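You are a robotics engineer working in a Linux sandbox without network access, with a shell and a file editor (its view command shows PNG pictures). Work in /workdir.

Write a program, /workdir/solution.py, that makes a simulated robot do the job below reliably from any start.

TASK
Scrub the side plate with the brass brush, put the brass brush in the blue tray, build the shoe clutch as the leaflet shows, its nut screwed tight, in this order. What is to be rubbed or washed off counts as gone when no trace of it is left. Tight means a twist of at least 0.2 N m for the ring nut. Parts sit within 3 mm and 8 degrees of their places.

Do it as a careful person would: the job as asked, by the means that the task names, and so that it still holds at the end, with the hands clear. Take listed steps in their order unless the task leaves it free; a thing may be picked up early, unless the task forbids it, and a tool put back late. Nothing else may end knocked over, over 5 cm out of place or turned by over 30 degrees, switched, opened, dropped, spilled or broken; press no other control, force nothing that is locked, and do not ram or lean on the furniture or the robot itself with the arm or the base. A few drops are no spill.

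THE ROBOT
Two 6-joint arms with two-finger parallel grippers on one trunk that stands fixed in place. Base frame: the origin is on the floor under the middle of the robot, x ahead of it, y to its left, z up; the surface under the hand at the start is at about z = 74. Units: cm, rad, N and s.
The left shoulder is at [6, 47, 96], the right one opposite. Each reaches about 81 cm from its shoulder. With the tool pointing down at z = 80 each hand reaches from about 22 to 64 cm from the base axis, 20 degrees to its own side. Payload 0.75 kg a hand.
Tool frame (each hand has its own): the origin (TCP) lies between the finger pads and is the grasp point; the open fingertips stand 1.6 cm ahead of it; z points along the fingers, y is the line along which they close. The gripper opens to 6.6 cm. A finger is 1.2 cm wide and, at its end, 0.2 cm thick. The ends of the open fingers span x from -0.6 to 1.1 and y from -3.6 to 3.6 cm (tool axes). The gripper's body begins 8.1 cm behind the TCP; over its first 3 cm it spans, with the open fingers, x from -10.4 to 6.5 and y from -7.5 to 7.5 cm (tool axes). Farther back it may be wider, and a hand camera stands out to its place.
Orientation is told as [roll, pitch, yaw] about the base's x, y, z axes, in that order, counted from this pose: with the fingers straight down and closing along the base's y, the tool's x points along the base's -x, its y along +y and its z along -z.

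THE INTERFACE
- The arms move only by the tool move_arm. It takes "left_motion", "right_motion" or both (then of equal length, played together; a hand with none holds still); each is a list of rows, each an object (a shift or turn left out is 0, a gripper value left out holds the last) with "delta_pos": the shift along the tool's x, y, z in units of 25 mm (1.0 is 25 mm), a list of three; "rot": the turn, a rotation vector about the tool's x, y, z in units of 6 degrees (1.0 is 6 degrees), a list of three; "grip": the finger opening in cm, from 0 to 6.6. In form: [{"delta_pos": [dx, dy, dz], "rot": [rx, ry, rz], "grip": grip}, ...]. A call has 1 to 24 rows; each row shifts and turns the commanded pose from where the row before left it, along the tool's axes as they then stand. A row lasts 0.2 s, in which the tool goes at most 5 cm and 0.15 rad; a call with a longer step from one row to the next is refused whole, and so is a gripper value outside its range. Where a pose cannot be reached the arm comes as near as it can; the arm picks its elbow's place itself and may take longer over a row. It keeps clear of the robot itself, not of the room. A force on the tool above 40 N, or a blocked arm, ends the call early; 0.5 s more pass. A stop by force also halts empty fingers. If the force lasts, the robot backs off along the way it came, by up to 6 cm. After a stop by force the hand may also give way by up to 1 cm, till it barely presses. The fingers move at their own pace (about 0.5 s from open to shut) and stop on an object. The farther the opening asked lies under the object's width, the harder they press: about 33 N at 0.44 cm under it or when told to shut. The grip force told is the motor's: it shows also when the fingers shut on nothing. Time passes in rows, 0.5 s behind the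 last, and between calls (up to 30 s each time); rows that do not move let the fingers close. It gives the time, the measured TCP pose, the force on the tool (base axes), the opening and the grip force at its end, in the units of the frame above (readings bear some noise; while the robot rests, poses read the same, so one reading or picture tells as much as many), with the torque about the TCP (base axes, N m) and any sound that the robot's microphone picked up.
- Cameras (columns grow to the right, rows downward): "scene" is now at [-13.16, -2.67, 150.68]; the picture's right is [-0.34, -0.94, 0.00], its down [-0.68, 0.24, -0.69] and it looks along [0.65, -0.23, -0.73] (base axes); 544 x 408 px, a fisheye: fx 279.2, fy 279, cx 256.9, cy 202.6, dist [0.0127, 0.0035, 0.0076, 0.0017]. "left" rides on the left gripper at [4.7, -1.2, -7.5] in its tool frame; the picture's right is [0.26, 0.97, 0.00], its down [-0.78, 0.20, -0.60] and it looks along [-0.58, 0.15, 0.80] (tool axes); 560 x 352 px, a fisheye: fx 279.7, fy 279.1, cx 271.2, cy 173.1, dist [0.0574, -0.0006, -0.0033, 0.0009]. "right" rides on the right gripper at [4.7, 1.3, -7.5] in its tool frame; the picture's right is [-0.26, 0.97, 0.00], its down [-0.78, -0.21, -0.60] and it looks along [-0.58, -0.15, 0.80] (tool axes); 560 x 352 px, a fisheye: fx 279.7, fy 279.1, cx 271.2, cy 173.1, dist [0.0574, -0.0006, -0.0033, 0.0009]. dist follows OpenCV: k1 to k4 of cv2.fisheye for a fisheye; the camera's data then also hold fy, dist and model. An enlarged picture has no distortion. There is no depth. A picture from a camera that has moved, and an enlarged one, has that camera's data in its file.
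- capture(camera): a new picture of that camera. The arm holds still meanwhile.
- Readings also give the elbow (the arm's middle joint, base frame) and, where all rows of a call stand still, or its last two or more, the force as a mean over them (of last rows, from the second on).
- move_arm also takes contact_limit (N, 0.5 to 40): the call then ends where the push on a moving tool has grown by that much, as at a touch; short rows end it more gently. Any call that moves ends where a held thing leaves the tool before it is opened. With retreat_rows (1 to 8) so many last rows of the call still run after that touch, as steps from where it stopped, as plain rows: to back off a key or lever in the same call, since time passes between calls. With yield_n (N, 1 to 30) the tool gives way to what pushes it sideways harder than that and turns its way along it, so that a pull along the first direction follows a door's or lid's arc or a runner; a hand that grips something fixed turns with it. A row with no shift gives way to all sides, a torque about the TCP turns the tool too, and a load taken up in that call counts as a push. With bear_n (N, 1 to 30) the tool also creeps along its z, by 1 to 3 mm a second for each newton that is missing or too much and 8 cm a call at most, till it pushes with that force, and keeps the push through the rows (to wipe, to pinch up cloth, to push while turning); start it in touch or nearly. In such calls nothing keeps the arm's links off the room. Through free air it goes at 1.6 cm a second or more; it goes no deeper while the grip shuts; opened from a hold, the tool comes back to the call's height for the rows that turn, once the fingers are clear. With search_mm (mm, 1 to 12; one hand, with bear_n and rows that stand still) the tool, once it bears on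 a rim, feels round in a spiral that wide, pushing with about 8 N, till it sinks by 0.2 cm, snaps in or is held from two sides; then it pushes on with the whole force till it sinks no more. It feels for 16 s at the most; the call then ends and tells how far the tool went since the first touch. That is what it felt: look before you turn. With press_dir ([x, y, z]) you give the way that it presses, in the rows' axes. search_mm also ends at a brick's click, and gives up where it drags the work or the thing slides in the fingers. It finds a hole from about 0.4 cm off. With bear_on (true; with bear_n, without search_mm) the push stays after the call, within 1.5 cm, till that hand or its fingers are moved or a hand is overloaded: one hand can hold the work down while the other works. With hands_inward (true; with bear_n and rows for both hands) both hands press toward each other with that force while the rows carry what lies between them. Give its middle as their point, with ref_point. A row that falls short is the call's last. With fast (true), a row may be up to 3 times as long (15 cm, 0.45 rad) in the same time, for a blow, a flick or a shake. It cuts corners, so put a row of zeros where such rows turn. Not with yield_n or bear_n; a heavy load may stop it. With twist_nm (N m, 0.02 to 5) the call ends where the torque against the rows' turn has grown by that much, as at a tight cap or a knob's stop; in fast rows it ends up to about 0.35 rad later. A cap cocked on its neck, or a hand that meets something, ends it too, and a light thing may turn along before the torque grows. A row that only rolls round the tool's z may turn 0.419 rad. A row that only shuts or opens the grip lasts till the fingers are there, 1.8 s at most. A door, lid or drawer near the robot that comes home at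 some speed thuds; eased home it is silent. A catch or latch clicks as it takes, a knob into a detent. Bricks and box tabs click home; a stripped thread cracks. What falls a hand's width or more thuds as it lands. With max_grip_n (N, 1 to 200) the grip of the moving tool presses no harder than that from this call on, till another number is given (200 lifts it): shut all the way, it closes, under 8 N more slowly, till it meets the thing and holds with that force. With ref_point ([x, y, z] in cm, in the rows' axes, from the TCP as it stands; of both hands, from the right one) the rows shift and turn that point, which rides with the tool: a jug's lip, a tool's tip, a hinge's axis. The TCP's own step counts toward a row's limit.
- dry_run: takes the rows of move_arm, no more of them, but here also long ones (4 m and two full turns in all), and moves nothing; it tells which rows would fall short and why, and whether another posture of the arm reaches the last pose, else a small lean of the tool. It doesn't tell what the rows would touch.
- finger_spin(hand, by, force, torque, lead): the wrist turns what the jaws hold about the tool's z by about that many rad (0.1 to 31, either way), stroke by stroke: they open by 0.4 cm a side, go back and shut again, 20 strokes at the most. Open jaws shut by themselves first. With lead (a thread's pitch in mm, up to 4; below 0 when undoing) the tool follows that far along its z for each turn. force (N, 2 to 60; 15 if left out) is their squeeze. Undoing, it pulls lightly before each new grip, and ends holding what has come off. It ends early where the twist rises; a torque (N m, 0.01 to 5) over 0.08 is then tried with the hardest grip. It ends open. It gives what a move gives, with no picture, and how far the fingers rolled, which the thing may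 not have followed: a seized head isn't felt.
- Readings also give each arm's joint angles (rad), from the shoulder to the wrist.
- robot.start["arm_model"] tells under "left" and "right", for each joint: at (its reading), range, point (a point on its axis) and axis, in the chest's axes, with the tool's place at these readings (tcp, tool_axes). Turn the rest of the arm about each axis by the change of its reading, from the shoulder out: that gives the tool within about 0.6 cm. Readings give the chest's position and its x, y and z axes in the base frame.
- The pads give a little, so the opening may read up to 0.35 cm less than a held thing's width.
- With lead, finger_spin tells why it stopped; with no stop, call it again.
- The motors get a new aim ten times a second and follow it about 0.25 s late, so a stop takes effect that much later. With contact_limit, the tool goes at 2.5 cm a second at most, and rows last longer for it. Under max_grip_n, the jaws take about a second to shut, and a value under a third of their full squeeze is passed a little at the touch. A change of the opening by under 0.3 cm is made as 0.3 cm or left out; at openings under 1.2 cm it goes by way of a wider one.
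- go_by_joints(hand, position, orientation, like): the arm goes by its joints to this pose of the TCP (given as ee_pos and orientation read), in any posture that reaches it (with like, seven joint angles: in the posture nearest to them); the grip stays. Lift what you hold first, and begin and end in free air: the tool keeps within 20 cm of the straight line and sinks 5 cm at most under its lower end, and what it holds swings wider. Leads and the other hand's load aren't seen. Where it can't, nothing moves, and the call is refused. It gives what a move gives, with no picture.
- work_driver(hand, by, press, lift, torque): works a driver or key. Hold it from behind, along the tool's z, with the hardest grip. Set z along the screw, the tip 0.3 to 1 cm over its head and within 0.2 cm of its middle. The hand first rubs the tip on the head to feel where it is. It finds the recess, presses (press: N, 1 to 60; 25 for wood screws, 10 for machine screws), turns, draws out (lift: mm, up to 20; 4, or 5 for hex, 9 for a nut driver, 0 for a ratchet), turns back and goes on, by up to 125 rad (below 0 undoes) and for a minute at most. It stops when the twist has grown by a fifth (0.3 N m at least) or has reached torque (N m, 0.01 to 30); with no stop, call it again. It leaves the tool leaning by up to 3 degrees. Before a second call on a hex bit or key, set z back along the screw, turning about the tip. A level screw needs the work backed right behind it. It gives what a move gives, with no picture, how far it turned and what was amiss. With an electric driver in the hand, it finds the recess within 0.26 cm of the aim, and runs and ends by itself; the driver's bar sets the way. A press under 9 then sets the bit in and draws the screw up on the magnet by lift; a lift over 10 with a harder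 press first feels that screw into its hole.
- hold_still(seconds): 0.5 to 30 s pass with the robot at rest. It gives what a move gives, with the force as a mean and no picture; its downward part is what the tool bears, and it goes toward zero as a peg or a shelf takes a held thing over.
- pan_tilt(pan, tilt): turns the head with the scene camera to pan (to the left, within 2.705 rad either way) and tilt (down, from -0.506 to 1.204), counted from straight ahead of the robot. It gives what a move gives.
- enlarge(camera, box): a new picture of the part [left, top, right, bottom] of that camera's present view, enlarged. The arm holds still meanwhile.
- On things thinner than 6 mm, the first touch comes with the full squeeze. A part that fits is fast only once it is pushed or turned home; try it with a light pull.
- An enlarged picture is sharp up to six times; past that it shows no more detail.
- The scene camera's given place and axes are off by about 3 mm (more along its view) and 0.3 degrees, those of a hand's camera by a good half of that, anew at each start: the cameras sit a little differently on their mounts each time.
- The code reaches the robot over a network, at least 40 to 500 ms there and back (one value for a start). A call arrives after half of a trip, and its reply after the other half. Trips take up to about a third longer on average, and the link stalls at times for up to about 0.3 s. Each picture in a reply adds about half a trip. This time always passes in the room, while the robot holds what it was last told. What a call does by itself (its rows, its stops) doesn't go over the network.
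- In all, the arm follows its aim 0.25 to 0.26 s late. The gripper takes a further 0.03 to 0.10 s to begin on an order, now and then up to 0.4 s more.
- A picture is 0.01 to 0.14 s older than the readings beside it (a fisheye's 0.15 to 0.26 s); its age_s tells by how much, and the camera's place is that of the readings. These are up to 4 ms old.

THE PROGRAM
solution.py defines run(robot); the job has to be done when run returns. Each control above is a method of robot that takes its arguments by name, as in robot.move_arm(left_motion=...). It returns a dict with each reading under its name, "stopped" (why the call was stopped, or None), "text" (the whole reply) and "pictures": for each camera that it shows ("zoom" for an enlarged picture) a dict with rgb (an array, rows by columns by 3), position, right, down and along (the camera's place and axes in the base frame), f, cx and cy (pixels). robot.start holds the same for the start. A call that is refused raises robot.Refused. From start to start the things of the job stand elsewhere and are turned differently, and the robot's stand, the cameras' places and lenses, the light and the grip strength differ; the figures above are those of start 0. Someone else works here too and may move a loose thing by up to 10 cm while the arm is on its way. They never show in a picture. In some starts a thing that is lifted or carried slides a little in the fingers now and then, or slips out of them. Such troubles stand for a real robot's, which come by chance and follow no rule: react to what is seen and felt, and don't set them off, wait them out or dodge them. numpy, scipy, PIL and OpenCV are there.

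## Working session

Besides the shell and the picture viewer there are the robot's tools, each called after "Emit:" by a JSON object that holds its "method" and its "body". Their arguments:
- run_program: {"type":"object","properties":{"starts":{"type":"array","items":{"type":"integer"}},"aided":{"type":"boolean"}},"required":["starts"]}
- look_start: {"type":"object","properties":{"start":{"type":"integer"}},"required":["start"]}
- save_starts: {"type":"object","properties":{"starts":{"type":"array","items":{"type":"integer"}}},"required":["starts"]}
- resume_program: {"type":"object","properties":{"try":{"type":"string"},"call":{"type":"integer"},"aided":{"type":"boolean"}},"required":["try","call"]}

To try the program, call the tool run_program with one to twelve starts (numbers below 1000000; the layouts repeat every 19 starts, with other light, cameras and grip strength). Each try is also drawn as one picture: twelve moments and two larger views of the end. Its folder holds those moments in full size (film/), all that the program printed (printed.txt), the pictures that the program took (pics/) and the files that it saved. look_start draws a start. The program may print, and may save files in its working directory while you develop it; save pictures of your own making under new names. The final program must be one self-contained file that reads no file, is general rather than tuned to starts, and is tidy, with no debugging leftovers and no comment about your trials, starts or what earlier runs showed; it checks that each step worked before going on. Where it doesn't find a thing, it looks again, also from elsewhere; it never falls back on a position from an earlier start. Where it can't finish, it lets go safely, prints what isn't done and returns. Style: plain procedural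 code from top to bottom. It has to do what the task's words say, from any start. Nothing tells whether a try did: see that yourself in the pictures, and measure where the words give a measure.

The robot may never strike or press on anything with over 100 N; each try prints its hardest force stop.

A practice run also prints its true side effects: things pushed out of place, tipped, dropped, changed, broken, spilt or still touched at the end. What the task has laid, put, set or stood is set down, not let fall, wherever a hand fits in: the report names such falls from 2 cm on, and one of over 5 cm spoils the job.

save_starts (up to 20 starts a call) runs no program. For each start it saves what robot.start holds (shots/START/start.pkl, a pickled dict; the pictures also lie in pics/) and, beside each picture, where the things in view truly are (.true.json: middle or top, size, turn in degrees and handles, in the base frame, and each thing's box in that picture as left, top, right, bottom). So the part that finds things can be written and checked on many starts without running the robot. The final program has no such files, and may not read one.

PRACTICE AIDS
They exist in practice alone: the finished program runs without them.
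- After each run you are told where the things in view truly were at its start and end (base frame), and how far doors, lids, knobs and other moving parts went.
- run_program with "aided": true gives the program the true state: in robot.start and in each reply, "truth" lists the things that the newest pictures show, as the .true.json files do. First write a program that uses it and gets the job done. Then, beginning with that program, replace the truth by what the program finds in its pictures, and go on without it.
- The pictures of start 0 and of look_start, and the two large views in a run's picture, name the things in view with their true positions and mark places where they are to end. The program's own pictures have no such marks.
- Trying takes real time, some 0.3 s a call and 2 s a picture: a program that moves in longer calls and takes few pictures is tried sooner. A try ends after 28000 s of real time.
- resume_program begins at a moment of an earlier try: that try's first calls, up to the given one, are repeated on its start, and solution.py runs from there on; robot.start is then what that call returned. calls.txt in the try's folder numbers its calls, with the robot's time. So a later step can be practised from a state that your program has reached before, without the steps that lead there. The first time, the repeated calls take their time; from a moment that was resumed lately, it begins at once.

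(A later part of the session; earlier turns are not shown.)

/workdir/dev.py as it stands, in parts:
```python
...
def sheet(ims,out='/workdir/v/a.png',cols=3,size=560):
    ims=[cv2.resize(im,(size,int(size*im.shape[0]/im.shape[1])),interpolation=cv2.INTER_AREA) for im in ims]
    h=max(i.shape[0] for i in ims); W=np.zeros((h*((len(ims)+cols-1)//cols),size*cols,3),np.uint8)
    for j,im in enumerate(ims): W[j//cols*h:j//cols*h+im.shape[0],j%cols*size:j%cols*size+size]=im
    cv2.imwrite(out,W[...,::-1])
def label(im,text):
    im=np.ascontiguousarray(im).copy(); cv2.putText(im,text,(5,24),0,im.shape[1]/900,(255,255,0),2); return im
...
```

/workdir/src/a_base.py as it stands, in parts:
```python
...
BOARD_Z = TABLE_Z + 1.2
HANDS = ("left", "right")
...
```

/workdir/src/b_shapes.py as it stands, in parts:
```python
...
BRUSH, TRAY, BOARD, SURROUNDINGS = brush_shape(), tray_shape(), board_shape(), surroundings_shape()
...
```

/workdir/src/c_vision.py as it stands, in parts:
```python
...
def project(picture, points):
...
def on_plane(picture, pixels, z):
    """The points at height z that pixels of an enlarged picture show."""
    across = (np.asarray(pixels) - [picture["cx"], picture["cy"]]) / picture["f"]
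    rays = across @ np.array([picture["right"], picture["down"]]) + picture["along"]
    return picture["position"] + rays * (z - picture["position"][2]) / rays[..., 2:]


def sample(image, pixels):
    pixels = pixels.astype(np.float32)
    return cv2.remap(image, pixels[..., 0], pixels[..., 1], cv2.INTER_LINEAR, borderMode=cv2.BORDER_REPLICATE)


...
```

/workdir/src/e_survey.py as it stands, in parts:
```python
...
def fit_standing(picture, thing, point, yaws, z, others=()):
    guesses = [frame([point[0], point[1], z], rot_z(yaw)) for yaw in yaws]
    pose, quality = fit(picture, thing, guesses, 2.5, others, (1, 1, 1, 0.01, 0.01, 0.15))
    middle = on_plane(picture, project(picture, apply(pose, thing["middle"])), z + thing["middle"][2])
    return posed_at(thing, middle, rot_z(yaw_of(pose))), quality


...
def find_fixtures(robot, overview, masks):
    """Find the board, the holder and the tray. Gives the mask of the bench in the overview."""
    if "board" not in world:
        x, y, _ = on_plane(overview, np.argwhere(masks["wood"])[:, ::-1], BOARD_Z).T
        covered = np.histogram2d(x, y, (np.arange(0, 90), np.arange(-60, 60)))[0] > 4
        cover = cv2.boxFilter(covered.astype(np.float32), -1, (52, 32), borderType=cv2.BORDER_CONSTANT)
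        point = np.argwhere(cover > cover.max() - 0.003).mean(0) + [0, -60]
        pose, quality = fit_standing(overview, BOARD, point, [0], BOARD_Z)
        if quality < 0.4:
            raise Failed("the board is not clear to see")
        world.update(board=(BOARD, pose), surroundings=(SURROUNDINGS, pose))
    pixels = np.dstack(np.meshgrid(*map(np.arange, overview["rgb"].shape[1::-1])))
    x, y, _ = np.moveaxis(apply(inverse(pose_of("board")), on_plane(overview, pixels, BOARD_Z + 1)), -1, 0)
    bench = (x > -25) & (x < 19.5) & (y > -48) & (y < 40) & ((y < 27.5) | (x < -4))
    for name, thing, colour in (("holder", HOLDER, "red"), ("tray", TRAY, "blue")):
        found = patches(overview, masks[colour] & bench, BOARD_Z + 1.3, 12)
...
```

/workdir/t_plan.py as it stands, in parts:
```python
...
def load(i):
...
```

```bash
cd /workdir && cat src/f_plan.py dev.py build.py t_survey.py t_plan.py
```

```text
# ---------------------------------------------------------------- choosing grasps and ways

TIP = np.array([0.28, 0.0, 1.66])  # the middle between the fingertips, in the tool's frame
STAND_OFF = 4.5


def finger_points(opening, heights=(1.66, 1.1, 0.5, -0.2, -1.0, -2.0, -3.0, -4.0, -5.0)):
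    """Points on the two fingers, in the tool's frame."""
    points = []
    for back in TIP[2] - np.array(heights):
        xs = np.linspace(-0.205 - 0.36 * back, 0.757 + 0.21 * back, 3)
        points += itertools.product(xs, opening / 2 + np.array([0.02 + 0.096 * back, 0.29 + 0.42 * back]), [TIP[2] - back])
    return np.array([points, np.array(points) * [1, -1, 1]])


def body_points():
    """Points on the gripper's body, its camera and its camera bracket."""
    boxes = [((-3, 3, 4), (-7.5, 7.5, 8), (-11, -8.1, 2)), ((-10.4, -4.8, 4), (-2.6, 2.6, 3), (-13, -8.1, 2)),
             ((4.3, 6.5, 2), (-2.6, 2.6, 3), (-11, -8.1, 2)), ((3.6, 5.6, 2), (-2.4, 2.4, 3), (-6.9, -6.9, 1)),
             ((-3.2, 2.6, 3), (-6.3, 6.3, 6), (-6.3, -6.3, 1)), ((-3.5, 3.5, 2), (-4, 4, 2), (-20, -14, 3))]
    return np.vstack([list(itertools.product(*(np.linspace(*span) for span in box))) for box in boxes])


BODY = body_points()


def placed(poses, points):
    """The same points in each of a stack of poses."""
    return np.einsum("nij,kj->nki", poses[:, :3, :3], points) + poses[:, None, :3, 3]


def hand_gaps(tools, opening, things):
    """For each tool pose, the least gap between the things and the fingers, and the body."""
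    fingers = gap_to(things, placed(tools, finger_points(opening).reshape(-1, 3))).min(1)
    return fingers, gap_to(things, placed(tools, BODY)).min(1)


def pinches(point, closing, width, pitches, cost=0.0, down=-UP):
    """Grasps (the tool's pose in the thing's frame) with the fingertips on either side of a point."""
    for pitch, flip in itertools.product(pitches, (1, -1)):
        z = turn(rad(pitch) * closing) @ down
        axes = np.c_[np.cross(flip * closing, z), flip * closing, z]
        flipped = axes[:, 0] @ down < -0.1
        yield frame(point - axes @ TIP, axes), width, cost + 0.25 * abs(np.sin(rad(pitch))) ** 2 + FLIP_COST * flipped


FLIP_COST = 0.1


def grasp_table(*groups):
    poses, widths, costs = zip(*itertools.chain(*groups))
    return dict(pose=np.array(poses), width=np.array(widths), cost=np.array(costs))


def some(grasps, which):
    return {key: values[which] for key, values in grasps.items()}


def both_ways(*pitches):
    return sorted({sign * pitch for pitch in pitches for sign in (1, -1)})


SWINGS = both_ways(0, 12, 24, 33, 40, 47, 54, 60)
ALL_ROUND = SWINGS + both_ways(120, 130, 140, 150, 165, 180)
GRASPS = {
    "shoe": grasp_table(*(pinches(polar(3.67, a, 0.78), polar(1, a), 2.45, ALL_ROUND, abs(a - 38) / 150) for a in range(18, 60, 10))),
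    "plate": grasp_table(*(pinches(polar(3.335, a, -0.33), polar(1, a), 2.93, SWINGS) for a in range(0, 360, 6))),
    "drum": grasp_table(*(pinches(3.5 * UP, polar(1, a), 4.0, SWINGS) for a in range(0, 180, 10))),
    "nut": grasp_table(*(pinches(0.62 * UP, polar(1, a), 2.81, ALL_ROUND) for a in range(0, 180, 10))),
    "brush": grasp_table(*(pinches([x, 0, 2.0], polar(1, 90), 1.6, SWINGS, abs(x + 2) / 30) for x in (-5.5, -2))),
}


def opening_for(width):
    return min(OPEN, width + 1.5)


def backed_off(tools, distance):
    return tools @ frame(-distance * UP)


def raised_by(poses, height):
    return frame(height * UP) @ poses


def reach_ease(hand, tools, rise):
    """1 where the arm has room to spare at these poses, above and behind them; below 0 where it has none."""
    rooms = [joint_room(hand, poses) for poses in (tools, raised_by(tools, rise), backed_off(tools, STAND_OFF))]
    return np.where(tools[..., 2, 2] < -0.45, np.minimum(np.min(rooms, 0) / 0.25, 1), -9)


def grasp_ease(hand, name, poses, grasps, rise=2.0, play=None):
    """As reach_ease, for grasps of a thing at these poses, counting also the room around the hand."""
    tools = poses @ grasps["pose"]
    ease = reach_ease(hand, tools, rise)
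    for width in np.unique(grasps["width"]):
        which = np.flatnonzero((ease > -0.3) & (grasps["width"] == width))
        if len(which):
            things = things_near(tools[which, :3, 3].mean(0), 20 + np.ptp(tools[which, :3, 3], axis=0).max(), but=[name])
            opening = opening_for(width) if play is None else width + play
            fingers, body = hand_gaps(tools[which], opening, things)
            behind = hand_gaps(backed_off(tools[which], 2.0), opening, things)[0]
            ease[which] = np.min([ease[which], (np.minimum(fingers, behind) - 0.03) / 0.22, (body - 0.3) / 1.2], 0)
    return ease


def goal_options(name, goals, grasps, rise, hands):
    """For each hand, the ease of each grasp at the goal that suits it best, and that goal's number."""
    options = {}
    for hand in hands:
        eases = np.array([reach_ease(hand, goal @ grasps["pose"], rise) for goal in goals])
        for k in range(len(goals)):
            worthwhile = (eases[k] > -0.3) & (eases[k] >= np.sort(eases, 0)[-min(3, len(goals))])
            eases[k, ~worthwhile] = -9
            eases[k, worthwhile] = grasp_ease(hand, name, goals[k], some(grasps, worthwhile), rise, 0.4)
        options[hand] = (eases.max(0), eases.argmax(0))
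    return options


def free_spots(name):
    """Upright poses of a thing on the board, well clear of the other things and of the board's edges."""
    thing = world[name][0]
    lying = rot_y(rad(-5.5)) if thing is BRUSH else UPRIGHT
    lift = thing["middle"][2] - (apply(frame(axes=lying), thing["skin"] - thing["middle"])[:, 2].min() + thing["middle"][2])
    spots = np.array([pose_of("board") @ posed_at(thing, np.array([x, y, lift]), rot_z(rad(yaw)) @ lying)
                      for x in np.arange(-13, 13, 2.5) for y in np.arange(-22, 23, 2.5) for yaw in range(0, 360, 15)])
    spots = spots[::6] if thing["period"] == 0 else spots
    points = placed(spots, thing["skin"][::1 + len(thing["skin"]) // 40])
    inside = (np.abs(apply(inverse(pose_of("board")), points)[..., :2]) < [15, 25]).all((1, 2))
    points[..., 2] = BOARD_Z + 1.2
    others = things_near(O, np.inf, but=[name, "board"]) + [(dict(BOARD, boxes=BOARD["boxes"][2:]), pose_of("board"))]
    return spots[inside][gap_to(others, points[inside]).min(1) > 1.8]


def plan_move(name, goals, final_grasps, rise, hands=HANDS):
    """The next move that brings a thing to one of the goals, by way of a free spot if need be.

    Gives (merit, hand, grasp, pose to bring it to, whether that is a goal)."""
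    thing, pose = world[name]
    finals = goal_options(name, goals, final_grasps, rise, hands)
    plans = []
    for hand, (ease, goal) in finals.items():
        usable = np.flatnonzero(ease > -0.3)
        grasps = some(final_grasps, usable)
        both = np.minimum(ease[usable], grasp_ease(hand, name, pose, grasps))
        merits = np.where(both > 0, both + 0.45, 3 * both) - grasps["cost"]
        plans += [(merits[k], hand, some(grasps, k), goals[goal[usable[k]]], True) for k in np.argsort(-merits)[:1]]
    if not plans or max(plan[0] for plan in plans) < 0.95:
        plans += plans_by_spot(name, finals, final_grasps)
    plan = max(plans, key=lambda plan: plan[0], default=(-9,))
    if plan[0] < -0.6:
        raise Failed(f"no hand can take the {name} where it is to go")
    return plan


def plans_by_spot(name, finals, final_grasps):
    spots, grasps = free_spots(name), GRASPS[world[name][0]["name"]]

    def best_at_spots(options):
        merits = np.array([np.minimum(ease, reach_ease(hand, spots @ table["pose"][k], 2.0)) - table["cost"][k]
                           for hand, table, k, ease in options])
        return merits.max(0), merits.argmax(0)

    def best_few(hand, table, ease):
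        return [(hand, table, k, ease[k]) for k in np.argsort(table["cost"] - ease)[:24] if ease[k] > -0.2]

    firsts = [o for hand in HANDS for o in best_few(hand, grasps, grasp_ease(hand, name, pose_of(name), grasps))]
    seconds = [o for hand, (ease, _) in finals.items() for o in best_few(hand, final_grasps, ease)]
    if not (firsts and seconds and len(spots)):
        return []
    (first_merit, first), (second_merit, second) = best_at_spots(firsts), best_at_spots(seconds)
    way = 0.002 * norm(spots[:, :3, 3] - pose_of(name)[:3, 3], axis=1)
    plans = []
    for s in np.argsort(way - np.minimum(first_merit, second_merit) - 0.2 * (first_merit + second_merit))[:60]:
        merits = [min(ease, grasp_ease(hand, name, spots[s], some(table, [k]))[0]) - table["cost"][k]
                  for hand, table, k, ease in (firsts[first[s]], seconds[second[s]])]
        hand, table, k, _ = firsts[first[s]]
        plans.append((0.8 * min(merits) + 0.2 * max(merits) - way[s], hand, some(table, k), spots[s], False))
    return plans


def raised(hand, pose, z):
    """The pose lifted to height z, and drawn toward the shoulder as far as the arm needs."""
    if z <= pose[2, 3]:
        return pose
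    pose = raised_by(pose, z - pose[2, 3])
    for _ in range(20):
        if joints_for(hand, as_read(hand, pose))[2] < 0.35:
            pose = shifted(pose, polar(-0.5, np.degrees(bearing(hand, pose[:3, 3]))))
    return pose


def travel(robot, hand, goal, opening=None):
    """Go to a true pose by the lowest way that keeps the hand and its load clear of everything."""
    arm, start = arms[hand], tool_pose(hand)
    points = np.vstack([BODY, *finger_points(opening or arm["width"])])
    if arm["holds"]:
        points = np.vstack([points, apply(arm["in_hand"], world[arm["holds"]][0]["skin"])])
    things, best = things_near(O, np.inf, but=[arm["holds"]]), (-np.inf, None)
    for z in (0, 83, 87, 91, 95, 100):
        corners = [start, raised(hand, start, z), raised(hand, goal, z), goal]
        path = [pose for a, b in zip(corners, corners[1:]) if a is not b for pose in by_joints(hand, a, b)]
        poses = np.array([start] + [between(a, b, share) for a, b in zip([start] + path, path) for share in (0.33, 0.67, 1)])
        gaps = gap_to(things, placed(poses, points)).min(1)
        wanted = np.minimum(*(gaps[end] + 0.25 * norm(poses[:, :3, 3] - poses[end, :3, 3], axis=1) for end in (0, -1)))
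        best = max(best, ((gaps - np.minimum(wanted, 2.5)).min() - 0.005 * z, path), key=lambda way: way[0])
        if best[0] + 0.005 * z > -0.3:
            break
    move(robot, hand, best[1], opening)


def park(robot, hand):
    if norm(tool_pose(hand)[:3, 3] - park_pose(hand)[:3, 3]) > 4:
        travel(robot, hand, park_pose(hand))


import glob,pickle,sys,time
for f in sorted(glob.glob('/workdir/src/[a-y]_*.py')): exec(compile(open(f).read(),f,'exec'))
def overlay(pic,items,k=1.5,others=()):
    im=cv2.resize(np.ascontiguousarray(pic['rgb']),None,fx=k,fy=k,interpolation=cv2.INTER_CUBIC)
    for j,(thing,pose) in enumerate(items):
        E=visible_edges(pic,thing,pose,[x for i,x in enumerate(items) if i!=j]+list(others))
        for u in project(pic,apply(pose,E[:,:3])): cv2.circle(im,(int((u[0]+.5)*k*8-4),int((u[1]+.5)*k*8-4)),8,[(0,255,0),(255,255,0),(0,255,255),(255,0,255)][j%4],-1,cv2.LINE_AA,3)
    return im
def sheet(ims,out='/workdir/v/a.png',cols=3,size=560):
    ims=[cv2.resize(im,(size,int(size*im.shape[0]/im.shape[1])),interpolation=cv2.INTER_AREA) for im in ims]
    h=max(i.shape[0] for i in ims); W=np.zeros((h*((len(ims)+cols-1)//cols),size*cols,3),np.uint8)
    for j,im in enumerate(ims): W[j//cols*h:j//cols*h+im.shape[0],j%cols*size:j%cols*size+size]=im
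    cv2.imwrite(out,W[...,::-1])
def label(im,text):
    im=np.ascontiguousarray(im).copy(); cv2.putText(im,text,(5,24),0,im.shape[1]/900,(255,255,0),2); return im
def rpose(r,h): return frame(r[h+'_ee_pos'],Rotation.from_euler('xyz',r[h+'_orientation']).as_matrix()@TOOL_DOWN)
np.set_printoptions(precision=2,suppress=True,linewidth=160)
import glob,sys
src=''.join(open(f).read() for f in sorted(glob.glob('/workdir/src/[a-y]_*.py')))
for f in sys.argv[1:]: src+='\n'+open(f).read()
open('/workdir/solution.py','w').write(src.rstrip()+'\n')
print(len(src.split('\n')),'lines')
from dev import *
import json,dev
def fake(pics):
    def z(robot,camera,lens,point,radius):
        if radius>40: return pics[1]
        return min(pics[1:],key=lambda p:np.abs(project(p,point)-272).max() if p is not pics[1] else 272-radius*p['f']/100*.8)
    return z
ims=[]
for i in [int(a) for a in sys.argv[1:]]:
    f=sorted(glob.glob(f'runs/00[67]_start{i}/log.pkl'))[-1]; L=pickle.load(open(f,'rb')); pics=[e.get('pic',e) for e in L]
    world.clear(); head['lens']=pics[0]; dev.zoom=fake(pics); t0=time.time(); survey(None)
    T=json.load(open(f'shots/{i}/pics/000_scene.true.json'))['things']; out=[]
    for n,(th,pose) in world.items():
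        if n in('surroundings','board'): continue
        key=dict(plate='side plate',tray='blue tray',shoe='clutch shoe').get(th['name'],th['name'])
        cen=apply(pose,dict(shoe=(2.4,1.8,.75),drum=(0,0,2.4),brush=(0,0,1.6),holder=(0,0,4.9)).get(th['name'],th['middle']))
        c=[t for t in T if key in t['name'] and 'centre' in t and 'goal' not in t['name'] and 'board' not in t['name']]
        if not c: out.append(n+' ?'); continue
        t=min(c,key=lambda t:norm(cen-t['centre'])); d=norm(cen-t['centre'])
        dy=np.degrees(wrap(yaw_of(pose)-rad(t['yaw']+90*(n in('tray','holder'))),th['period'] or 2*np.pi)) if th['period']!=0 else 0; dt=np.degrees(lean_of(pose))-t['tilt']
        if d>.7 or abs(dy)>3 or abs(dt)>3: out.append(f"{n} d{d:.1f} y{dy:.0f} t{dt:.0f}")
    print(i,f'{time.time()-t0:.0f}s',len(head['zooms']),'missing',[n for n in LOOSE if n not in world],out)
    ims.append(overlay(pics[1],[w for n,w in world.items() if n!='surroundings'],k=2)[300:820])
sheet(ims,cols=3,size=640)
from dev import *
import dev,json,os
def load(i):
    world.clear(); built.clear()
    s=pickle.load(open(f'shots/{i}/start.pkl','rb'))
    class R: start=s
    wake_arms(R)
    T=json.load(open(f'shots/{i}/pics/000_scene.true.json'))['things']
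    f=sorted(glob.glob(f'runs/00[67]_start{i}/log.pkl'))[-1]; pics=[e.get('pic',e) for e in pickle.load(open(f,'rb'))]
    def z(robot,camera,lens,point,radius):
        if radius>40: return pics[1]
        return min(pics[1:],key=lambda p:np.abs(project(p,point)-272).max() if p is not pics[1] else 272-radius*p['f']/100*.8)
    head['lens']=pics[0]; dev.zoom=z; survey(None)
def desc(name,p):
    m,h,g,to,fin=p; T=to@g['pose']; P=pose_of(name)@g['pose']
    pit=lambda T:f"{np.degrees(np.arccos(-T[2,2])):.0f}{'f' if T[2,0]>.1 else ''}"
    return f"{h[0]} {m:.2f} p{pit(P)}>{pit(T)}"+('' if fin else f" via({to[0,3]:.0f},{to[1,3]:.0f})")
def sim(name,goals,grasps,rise,hands=HANDS):
    out=[]
    for k in range(3):
        try: p=plan_move(name,goals,grasps,rise,hands)
        except Failed as e: out.append('FAIL'); break
        out.append(desc(name,p)); world[name]=(world[name][0],p[3])
        if p[4]: break
    else: out.append('LOOP')
    return name+': '+', '.join(out)
if __name__=='__main__':
  for i in [int(a) for a in sys.argv[1:]]:
    load(i); H=pose_of('holder'); t0=time.time(); out=[]; world.pop('brush')
    for k,n in enumerate(SHOES):
        out.append(sim(n,[H@frame(DISC_TOP*UP,rot_z(rad(120*k)))],GRASPS['shoe'],3.0)); world[n]=(SHOE,H@frame(DISC_TOP*UP,rot_z(rad(120*k))))
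    out.append(sim('plate',[H@frame(4.8*UP,rot_z(rad(120*k))) for k in range(3)],GRASPS['plate'],6.0))
    out.append(sim('drum',[H@frame(3.4*UP,rot_z(rad(a))) for a in range(0,360,10)],GRASPS['drum'],7.5))
    out.append(sim('nut',[H@posed_at(NUT,8.8*UP,rot_z(rad(a))@w) for a in range(0,360,10) for w in (UPRIGHT,OVERTURNED)],GRASPS['nut'],2.5))
    print(i,f'{time.time()-t0:.0f}s',' | '.join(out))
```

```bash
cd /workdir && ls runs runs/005_start2 runs/005_start2/pics | head -80; cat explore3.py; cat g_finger.py | head -60
```

```text
runs:
002_start15
003_start15
004_start3
005_start2
005_start7
006_start0
006_start1
006_start10
006_start11
006_start2
006_start3
006_start4
006_start5
006_start6
006_start7
006_start8
006_start9
007_start12
007_start14
007_start15
007_start18

runs/005_start2:
calls.txt
film
film.png
log.pkl
pics
printed.txt
solution.py

runs/005_start2/pics:
000_left.json
000_left.png
000_right.json
000_right.png
000_scene.json
000_scene.png
005_scene.json
005_scene.png
008_zoom.json
008_zoom.png
009_zoom.json
009_zoom.png
010_left.json
010_left.png
015_zoom.json
015_zoom.png
016_zoom.json
016_zoom.png
017_left.json
017_left.png
021_zoom.json
021_zoom.png
022_zoom.json
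022_zoom.png
023_left.json
023_left.png
030_zoom.json
030_zoom.png
032_zoom.json
032_zoom.png
034_zoom.json
034_zoom.png
036_zoom.json
036_zoom.png
039_zoom.json
039_zoom.png
041_zoom.json
041_zoom.png
043_zoom.json
043_zoom.png
046_zoom.json
046_zoom.png
048_zoom.json
048_zoom.png
050_zoom.json
050_zoom.png
052_zoom.json
def run(robot):
    b=Bot(robot)
    T={t['name']:t for t in robot.start['truth']}
    H=np.array(T['drive plate on its holder']['centre']); H[2]=75.2
    h='left' if H[1]>0 else 'right'; o='right' if h=='left' else 'left'; sg=1 if h=='left' else -1
    b.go(o,[30,-40*sg,100],down(0.3*sg))
    b.go(h,[30,15*sg,95],down(0))
    b.r=robot.pan_tilt(pan=0.2*sg,tilt=0.85)
    if h=='left':
      sc=robot.capture(camera='scene')['pictures']['scene']
      for R,g,P in ((Ry(0.6)@R0,6.6,[28,15,92]),(Ry(0.6)@Rz(-np.pi/2)@R0,2.5,[28,15,92]),(Ry(-.8)@R0,2.5,[40,15,100])):
        b.go(h,P,R,grip=g); b.r=robot.hold_still(seconds=0.7); p,R=pose(b.r,h)
        b.zoom('scene',p-3*R[:,2],6,'finger',base=sc)
        b.zoom('scene',p-8*R[:,2],14,'hand',base=sc)
        r=robot.capture(camera=h); b.log.append(dict(tag='own',cam=h,pic=r['pictures'][h],r={k:v for k,v in b.r.items() if k!='pictures'}))
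    yaw=-0.75*sg; R=Rz(yaw)@Ry(-0.45)@R0; P=H+[-3*np.cos(yaw),-3*np.sin(yaw),10]
    b.go(h,P+[0,0,5],R,grip=4.5); b.go(h,P)
    def say(tag):
        p,Rm=pose(b.r,h); pc,Rc=b.cmd[h]; q=ik(h,p,Rm)[1]; qc=ik(h,pc,Rc)[1]
        print(tag,b.r['t'],'cmd',(Rz(-yaw)@(pc-P)).round(2),'read',(Rz(-yaw)@(p-P)).round(2),'dq',np.round((q-qc)*1000).astype(int),b.r[h+'_contact_force'])
    def pic(): b.zoom(h,H+[0,0,4.5],5.5,'holder')
    say('arrive'); 
    for i in range(2): b.r=robot.hold_still(seconds=1.5); say('wait')
    pic()
    for ax in range(3):
        for d in [.2]*4+[-.2]*7+[.3]:
            v=np.zeros(3); v[ax]=d*(2 if ax==2 else 1)
            b.go(h,b.cmd[h][0]+Rz(yaw)@v); say('step')
            if h=='left' and ax<2 and d<0.25: pic()
    for pre in ([2,2,2],[-2,-2,2],[-2,2,0]):
        b.go(h,P+pre); 
        p=P+pre; rows=[]
        for k,a in enumerate(np.linspace(1,0,12)):
            p1=P+Rz(yaw)@(np.array([.7,.7,1.4])*a*(-1)**k); rows+=rows_to(p,R,p1,R,n=1,step=5)+[{'delta_pos':[0,0,0]}]; p=p1
        b.r=robot.move_arm(**{h+'_motion':rows}); b.cmd[h]=(P,R); say('dither'); 
        b.r=robot.hold_still(seconds=1.0); say('wait'); pic()
    for pre in ([2,2,2],[-2,-2,2],[-2,2,0]):
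        b.go(h,P+pre); b.go(h,P+Rz(yaw)@[-1,1,2.5]); b.go(h,P,n=4); say('wiggle'); b.r=robot.hold_still(seconds=1.0); say('wait'); pic()
    if h=='right':
        b.go(h,H+[-13,0,8],Rz(.6)@Ry(-.3)@R0,grip=0); b.go(h,H+[-10,0,2.0])
        for i in range(6):
            b.go(h,b.cmd[h][0]+[.8,0,0],n=2); print(b.r[h+'_ee_pos'],b.r[h+'_contact_force'])
        b.go(h,H+[-13,0,8])
    b.save()
from dev import *
from scipy.optimize import least_squares
P=[]
for h in HANDS:
    for i in range(19):
        s=pickle.load(open(f'shots/{i}/start.pkl','rb')); p=s['pictures'][h]
        m=inverse(rpose(s,h))@camera_pose(p)
        u,v=np.meshgrid(np.arange(900),np.arange(500)); f=600
        d=np.stack([(u-450)/f,(v-330)/f,0*u+1.],-1)
        P.append((dict(rgb=sample(p['rgb'],project(seen_from(p,np.eye(4)),d)),f=f,cx=450,cy=330),m,3.3))
for f in ('runs/004_start3','runs/005_start2','runs/005_start7'):
    pass
def edges(g,h):
    x0,x1,zt,yt,t,xb,yb,xd,yd=g; E=[]
    for s in (-1,1):
        q=lambda x,y,z:(x,s*(h+y),z)
        E+=[line(q(x0+.05,yt,zt),q(x1-.05,yt,zt),0.07)[:10],line(q(x0,yt,zt),q(xb,yb,-2),0.1)[1:34:2],line(q(x1,yt+t,zt),q(xd,yd,-2),0.1)[1:34:2]]
    return np.vstack(E)
g=np.array([-.2,.78,1.6,0,.1,-1.5,.34,1.5,1.55]); X=np.zeros((len(P),6))
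def cam(m,x): return frame(m[:3,3]+x[:3],turn(x[3:])@m[:3,:3])
for it,reach in enumerate((18,14,10,8,6,4,3,3)):
    M=[]
    for (p,m,h),x in zip(P,X):
        q=seen_from(p,cam(m,x)); smooth(p); q[('smooth',1.0)]=p[('smooth',1.0)]
        px,ac=edge_pixels(q,edges(g,h),np.eye(4)); off,cl=nearest_edges(q,px,ac,reach); cl*=(px>5).all(1)&(px<[895,495]).all(1)
        M.append((px+off[:,None]*ac,ac,np.sqrt(cl)))
    def one(k,x,g):
        p,m,h=P[k]; t,ac,w=M[k]; return ((project(seen_from(p,cam(m,x)),edges(g,h)[:,:3])-t)*ac).sum(1)*w
    pri=1/np.r_[[.12]*3,[.003]*3]*1.0
    for _ in range(2):
        g=least_squares(lambda g:np.concatenate([one(k,X[k]-X.mean(0),g) for k in range(len(P))]),g,loss='cauchy',f_scale=reach/3,max_nfev=5).x
        for k in range(len(P)): X[k,:3]=least_squares(lambda x:one(k,np.r_[x,0,0,0],g),X[k,:3],loss="cauchy",f_scale=reach/3,max_nfev=6).x
    r=np.concatenate([one(k,X[k],g) for k in range(len(P))])
    print(reach,g.round(3).tolist(),np.median(np.abs(r)))
print('left',X[:19].mean(0),X[:19].std(0),'right',X[19:].mean(0),X[19:].std(0))
print([np.std([cam(P[k][1],X[k])[:3,3] for k in ks],0) for ks in (range(19),range(19,38))],[np.mean([cam(P[k][1],X[k])[:3,3] for k in ks],0) for ks in (range(19),range(19,38))])
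ims=[]
for k in (3,7,22,30):
    p,m,h=P[k]; im=p['rgb'].copy()
    for u in project(seen_from(p,cam(m,X[k])),edges(g,h)[:,:3]): cv2.circle(im,(int(u[0]*8),int(u[1]*8)),10,(0,255,0),-1,cv2.LINE_AA,3)
    ims.append(im[100:])
sheet(ims,cols=2,size=800)
print([round(float(np.median(np.abs(one(k,X[k],g)))),2) for k in range(38)])
```

View /workdir/start0/pics/000_scene.png

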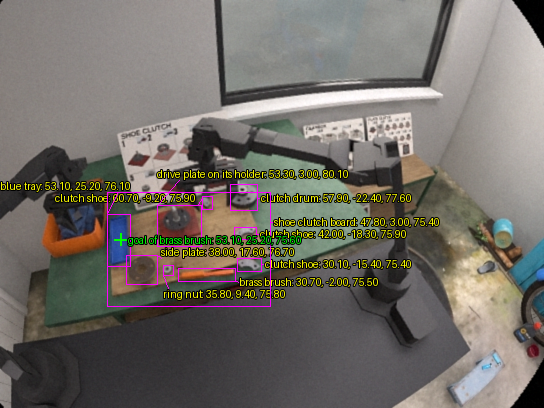

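```bash
cd /workdir && python3 - <<'E'
import re
s=open('src/e_survey.py').read()
old=s[s.index('        x, y, _ = on_plane(overview, np.argwhere(masks["wood"])'):s.index('        pose, quality = fit_standing(overview, BOARD')]
new='''        grid = np.dstack(np.meshgrid(np.arange(10, 90, 0.5), np.arange(-50, 60, 0.5), [BOARD_Z], indexing="ij"))
        wood = sample(masks["wood"].astype(np.float32), project(overview, grid))
        cover = cv2.boxFilter(wood, -1, (104, 64), borderType=cv2.BORDER_CONSTANT)
        point = grid[cover > cover.max() - 0.003].mean(0)
'''
s=s.replace(old,new)
open('src/e_survey.py','w').write(s)
E
python3 t_survey.py 0 1 2 3 4 5 6 7 8 9 10 11 12 14 15 18
```

```text
0 1s 7 missing [] ['brush d0.5 y1 t3']
1 2s 8 missing [] ['brush d0.2 y-0 t-4']
2 1s 6 missing [] ['tray d0.7 y-0 t0']
3 1s 6 missing [] ['tray d0.7 y0 t0', 'brush d0.4 y1 t4']
4 3s 5 missing [] []
5 1s 6 missing [] []
6 1s 6 missing [] ['brush d0.1 y0 t5']
7 2s 6 missing [] ['brush d0.4 y-1 t4']
8 1s 6 missing [] []
9 1s 6 missing [] ['holder d1.2 y-0 t0', 'tray d1.1 y0 t0', 'plate d0.9 y1 t0', 'brush d1.1 y1 t2', 'drum d1.3 y0 t1', 'shoe 1 d1.1 y0 t1', 'shoe 2 d1.3 y1 t2', 'shoe 3 d1.1 y-1 t1', 'nut d1.1 y0 t1']
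10 2s 5 missing [] ['holder d0.8 y-0 t0', 'tray d0.9 y-0 t0', 'plate d0.7 y2 t0', 'drum d0.9 y0 t1', 'shoe 3 d0.8 y-1 t1']
11 2s 7 missing [] ['brush d1.3 y-1 t11', 'shoe 3 d0.2 y0 t6']
12 1s 4 missing [] []
14 2s 5 missing [] []
15 3s 5 missing [] ['holder d1.2 y0 t0', 'tray d1.5 y-0 t0', 'brush d1.0 y1 t5', 'drum d1.2 y0 t0', 'shoe 1 d1.2 y1 t1', 'shoe 2 d1.1 y1 t1', 'shoe 3 d1.0 y-1 t2', 'nut d1.3 y0 t1', 'plate d0.9 y0 t1']
18 1s 3 missing [] []
```

```bash
cd /workdir && cat > t.py <<'E'
from dev import *
ims=[]
for f in ('runs/004_start3','runs/005_start2','runs/005_start7'):
    L=pickle.load(open(f+'/log.pkl','rb'))
    print(f,[(e.get('tag'),e.get('cam')) for e in L])
    k=0
    for e in L:
        if e.get('cam') in HANDS and k<4: ims.append(label(e['pic']['rgb'],str(e.get('tag')))); k+=1
sheet(ims,out='v/b.png',cols=4,size=420)
E
python3 t.py | cut -c1-600
```

```text
runs/004_start3 [('holder', 'scene'), ('shoe', 'scene'), ('drum', 'scene'), ('nut', 'scene'), ('plate', 'scene'), ('brush', 'scene'), ('holder', 'left'), ('holder', 'left'), ('holder', 'left'), ('holder', 'left'), ('holder', 'left'), ('plate', 'left'), ('plate', 'left'), ('plate', 'left'), ('plate', 'left'), ('brush', 'left'), ('brush', 'left'), ('brush', 'left'), ('brush', 'left'), ('shoe', 'right'), ('shoe', 'right'), ('shoe', 'right'), ('shoe', 'right'), ('drum', 'right'), ('drum', 'right'), ('drum', 'right'), ('nut', 'right'), ('nut', 'right')]
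runs/005_start2 [('finger', 'scene'), ('hand', 'scene'), ('own', 'left'), ('finger', 'scene'), ('hand', 'scene'), ('own', 'left'), ('finger', 'scene'), ('hand', 'scene'), ('own', 'left'), ('holder', 'left'), ('holder', 'left'), ('holder', 'left'), ('holder', 'left'), ('holder', 'left'), ('holder', 'left'), ('holder', 'left'), ('holder', 'left'), ('holder', 'left'), ('holder', 'left'), ('holder', 'left'), ('holder', 'left'), ('holder', 'left'), ('holder', 'left'), ('holder', 'left'), ('holder', 'left'), ('holder', 'left'), ('holder', 'left'), ('holder', 'left'), ('holder', 'left'), ('holder', '
runs/005_start7 [('holder', 'right'), ('holder', 'right'), ('holder', 'right'), ('holder', 'right'), ('holder', 'right'), ('holder', 'right'), ('holder', 'right')]
```

View /workdir/v/b.png

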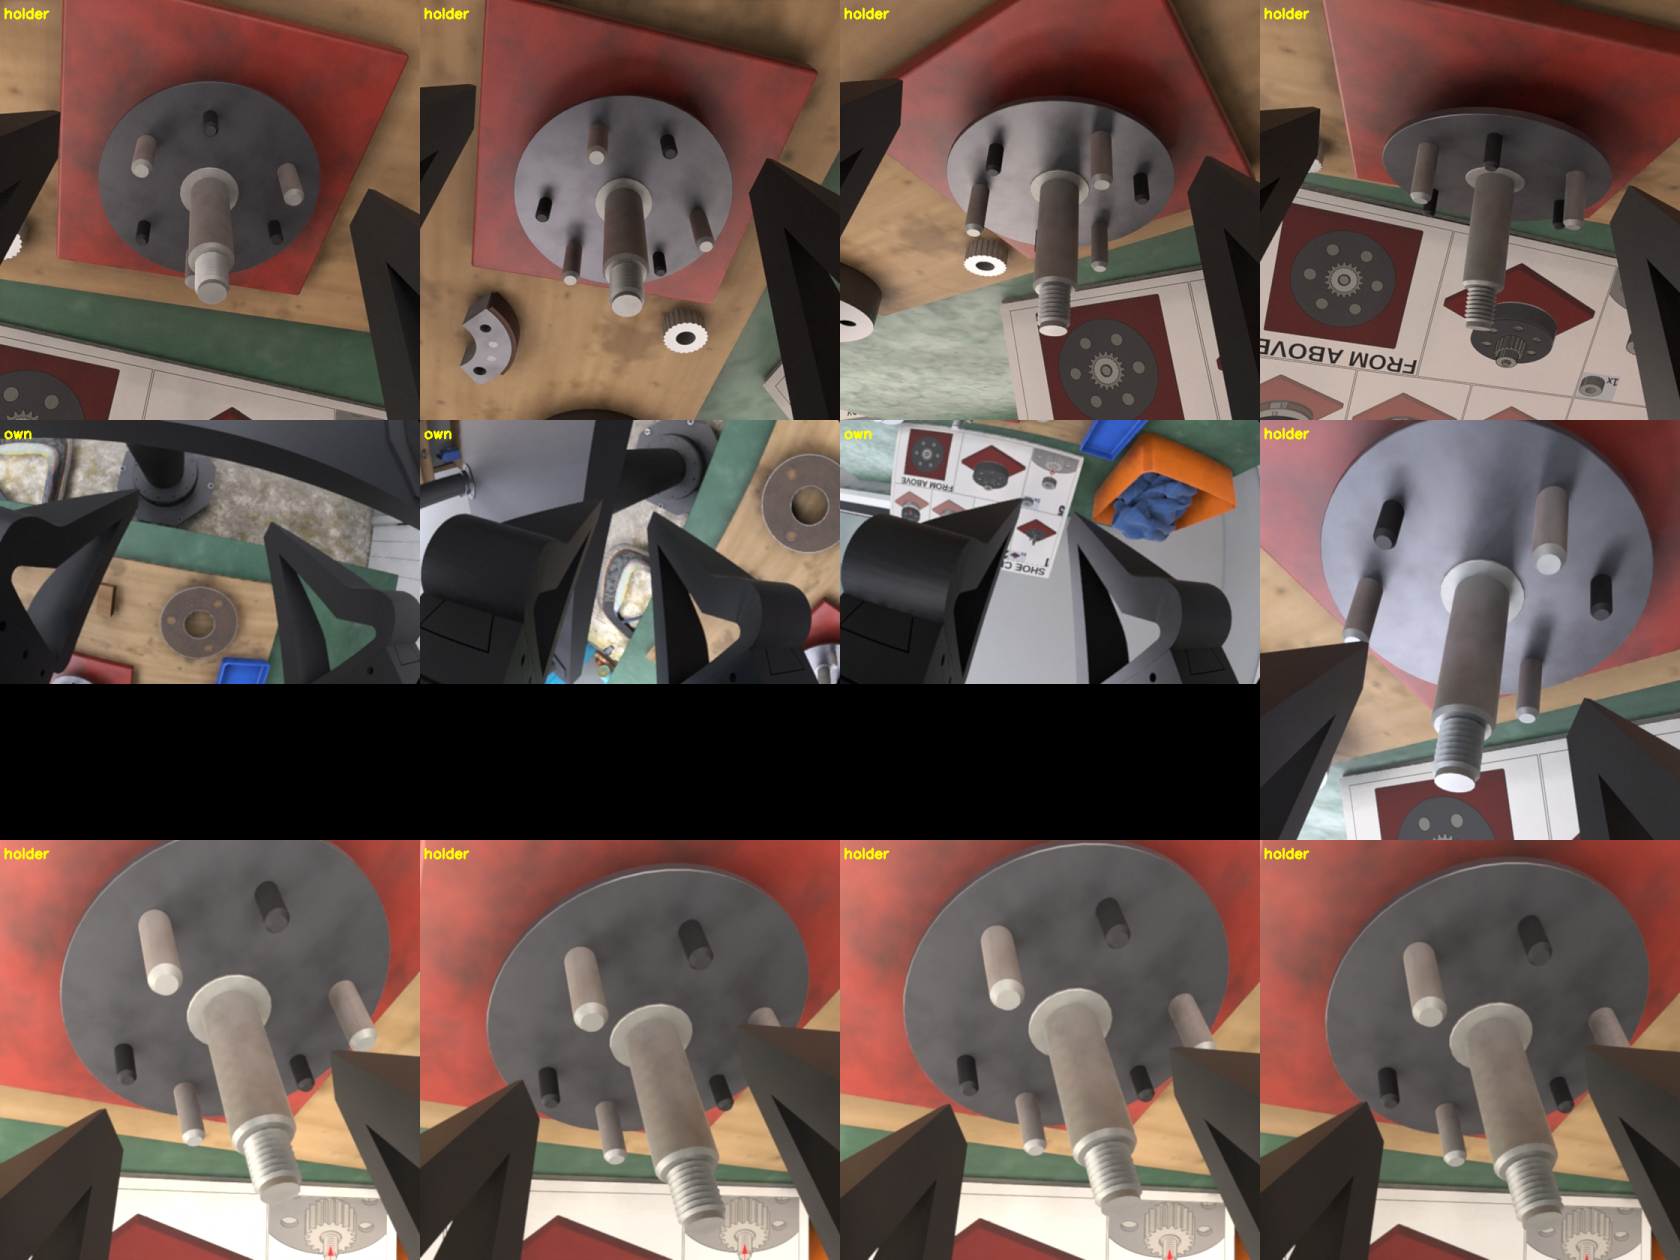

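View /workdir/v/a.png

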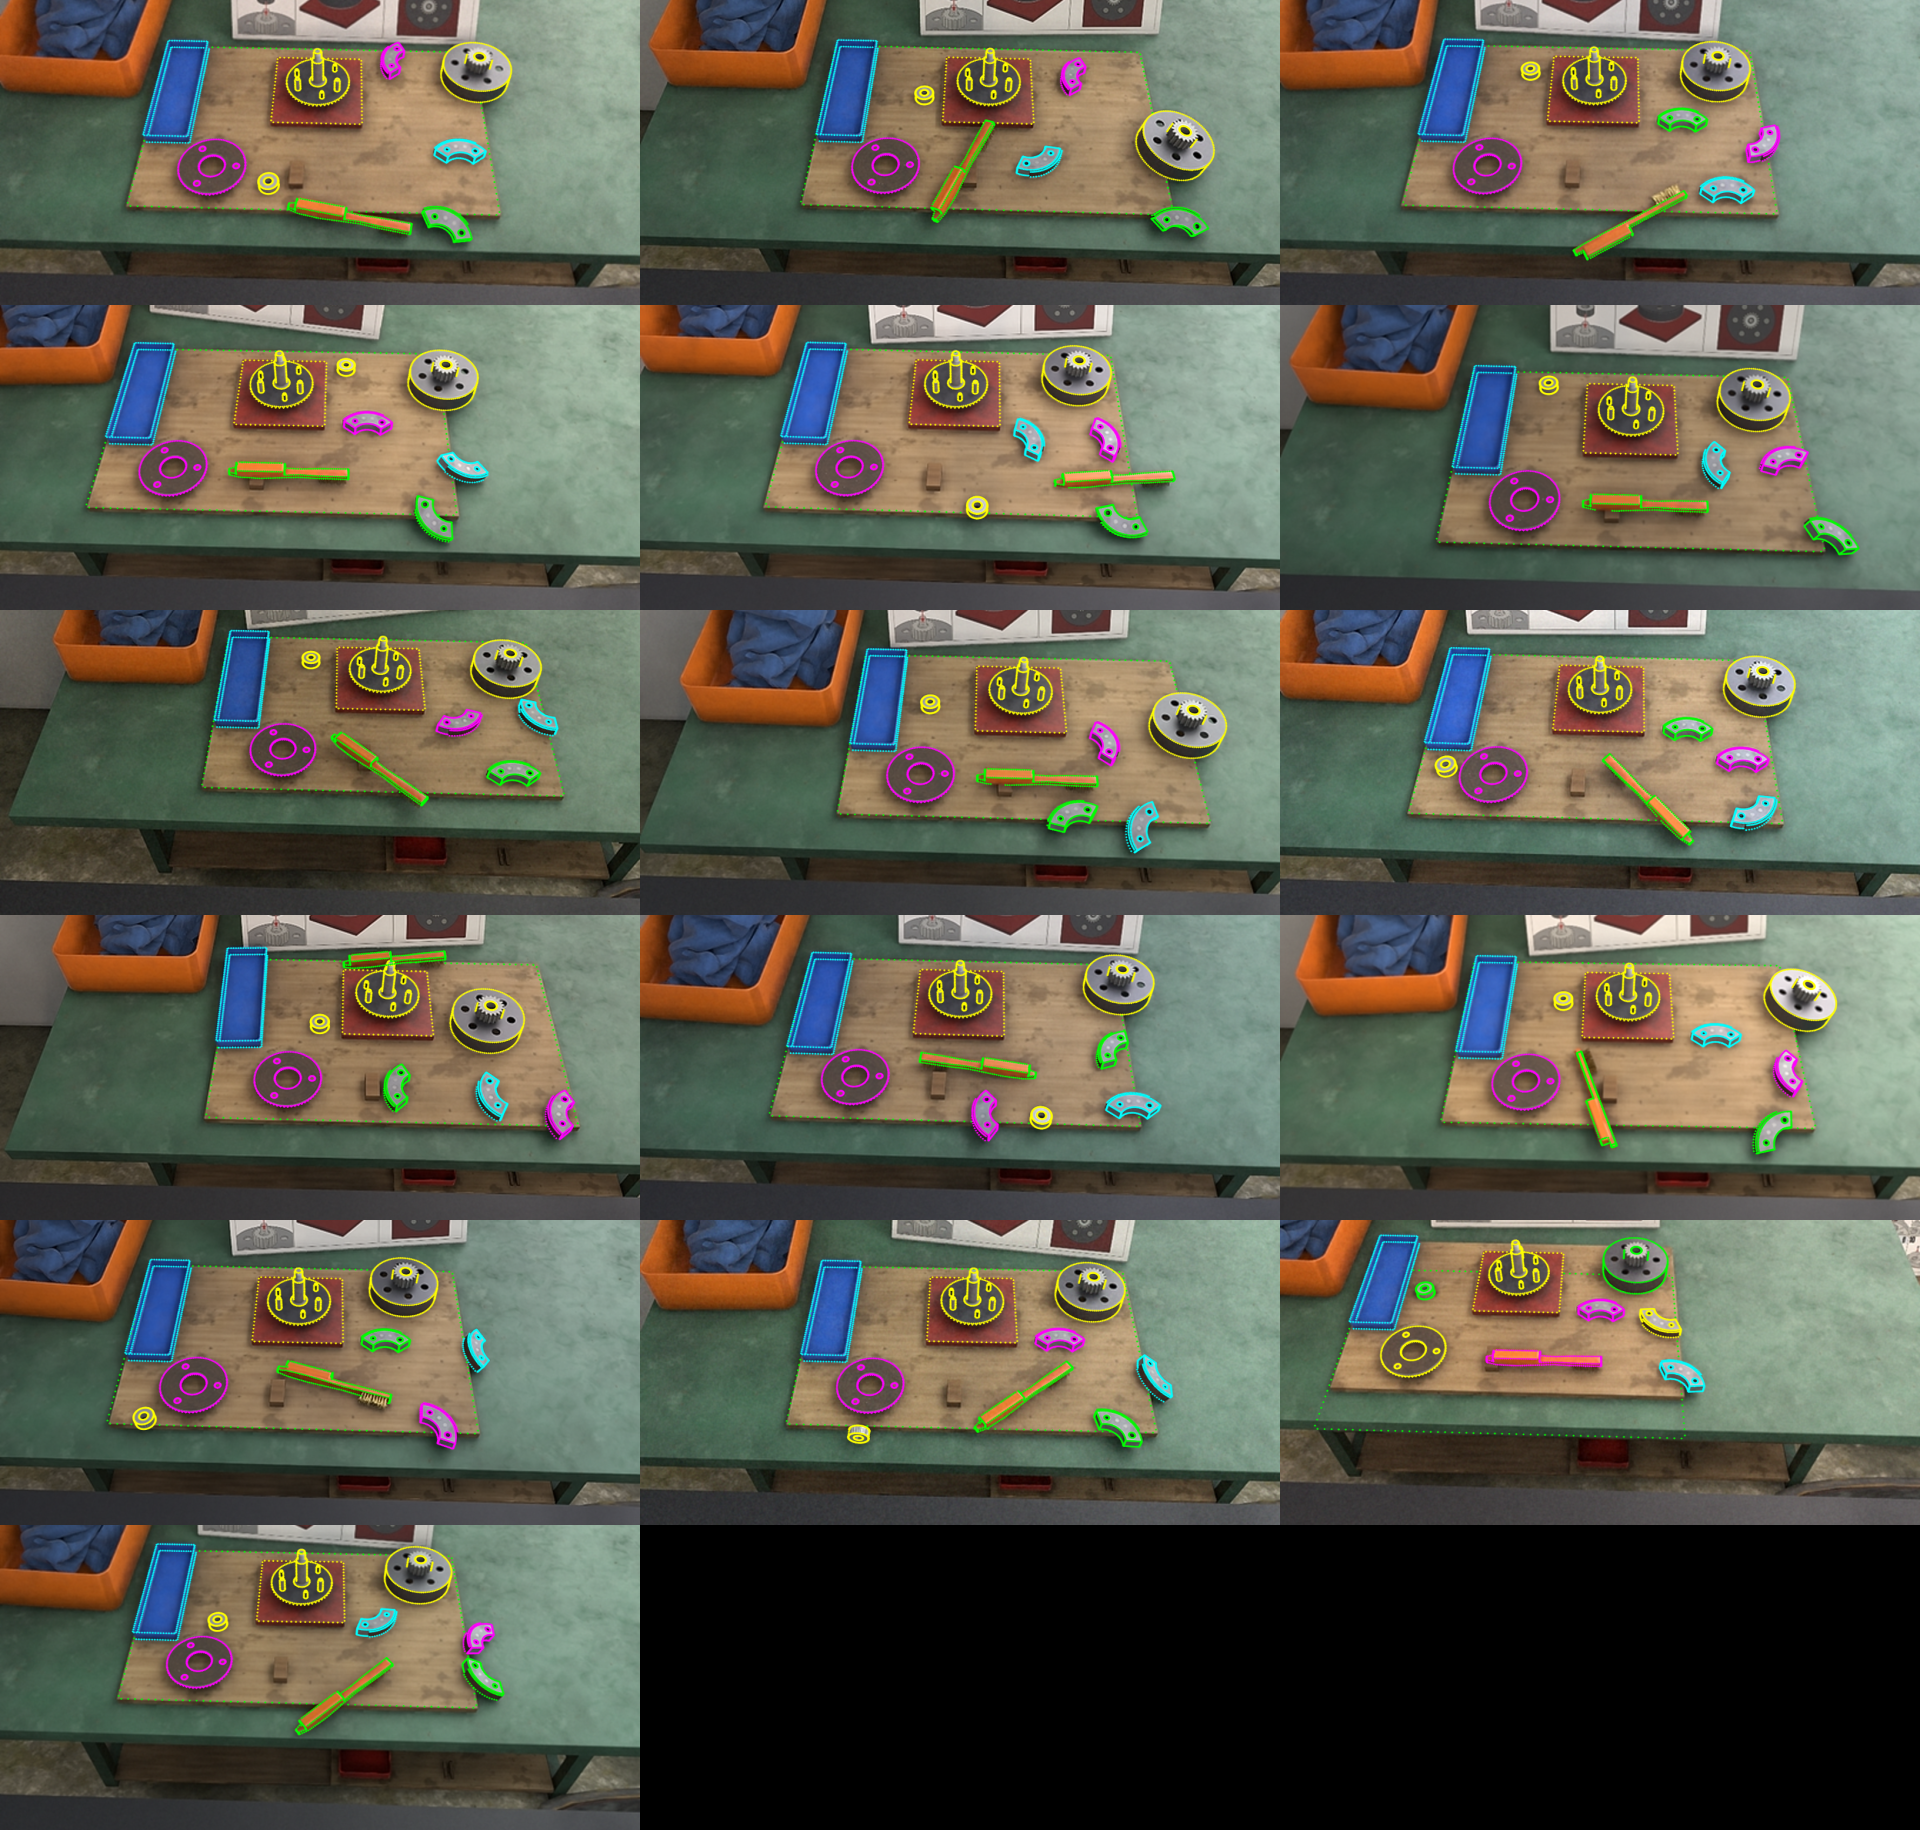

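```bash
cd /workdir && python3 t_plan.py 6 7 9 14 15 18 2 3 5 11
```

```text
6 9s shoe 1: r 0.18 p0>0 via(39,-18), l 0.48 p47>47 | shoe 2: r 1.08 p40>40 | shoe 3: r 1.12 p47>47 | plate: r 0.72 p54>54 | drum: r 1.38 p33>33 | nut: l 1.01 p52>54
7 13s shoe 1: r 0.69 p28>12 via(34,-14), l 1.10 p47>47 | shoe 2: r 0.84 p0>0 via(43,-17), r 1.25 p47>47 | shoe 3: r 1.12 p47>47 | plate: r 0.72 p54>54 | drum: r 1.41 p24>24 | nut: l 1.33 p39>40
9 13s shoe 1: r 0.60 p1>0 via(35,-19), l 0.97 p40>40 | shoe 2: r 1.08 p41>40 | shoe 3: r 0.85 p39>40 | plate: r 0.72 p54>54 | drum: r 1.41 p25>24 | nut: r 1.38 p32>33
14 12s shoe 1: r 0.75 p25f>0 via(36,-17), l 1.18 p40f>40f | shoe 2: r 0.84 p1>0 via(45,-16), r 1.25 p47>47 | shoe 3: r 0.73 p1>0 via(32,-21), r 1.12 p47>47 | plate: r 0.72 p54>54 | drum: r 1.41 p24>24 | nut: l 1.38 p60f>33
15 13s shoe 1: r 0.59 p1>0 via(48,-11), l 0.95 p47>47 | shoe 2: r 0.59 p1>0 via(38,-12), l 0.94 p40>40 | shoe 3: r 0.70 p32>33 via(49,-0), l 1.12 p47>47 | plate: l 0.72 p53>54 | drum: r 0.86 p47>47 via(56,-1), l 1.38 p33>33 | nut: l 1.38 p32>33
18 7s shoe 1: r 0.81 p11>12 via(47,-10), l 1.25 p47>47 | shoe 2: r 1.32 p40>47 | shoe 3: r 1.12 p35>47 | plate: l 0.51 p47f>47f | drum: r 1.32 p47>47 | nut: l 1.38 p33>33
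2 11s shoe 1: l 0.94 p34f>33f | shoe 2: r 1.25 p46>47 | shoe 3: r 1.12 p46>47 | plate: l 0.72 p54>54 | drum: r 1.35 p40>40 | nut: l 1.41 p23>24
3 13s shoe 1: r 0.78 p15>0 via(42,-14), l 1.18 p47>47 | shoe 2: r 0.84 p12>12 via(46,-5), r 1.25 p47>47 | shoe 3: l 1.04 p31>40 | plate: l 0.72 p54>54 | drum: r 1.26 p60>60 | nut: r 1.19 p47>47
5 16s shoe 1: r 0.76 p0>0 via(35,-17), l 1.17 p47>47 | shoe 2: r 1.17 p47>47 | shoe 3: r 0.73 p7>12 via(30,-26), r 1.12 p47>47 | plate: l 0.72 p54>54 | drum: r 1.41 p24>24 | nut: l 1.38 p31>33
11 11s shoe 1: r 0.78 p1>0 via(40,-15), l 1.18 p47>47 | shoe 2: r 1.09 p40f>40f | shoe 3: r 1.08 p27>40 | plate: r 0.72 p54>54 | drum: r 1.41 p33>24 | nut: l 1.38 p32>33
```

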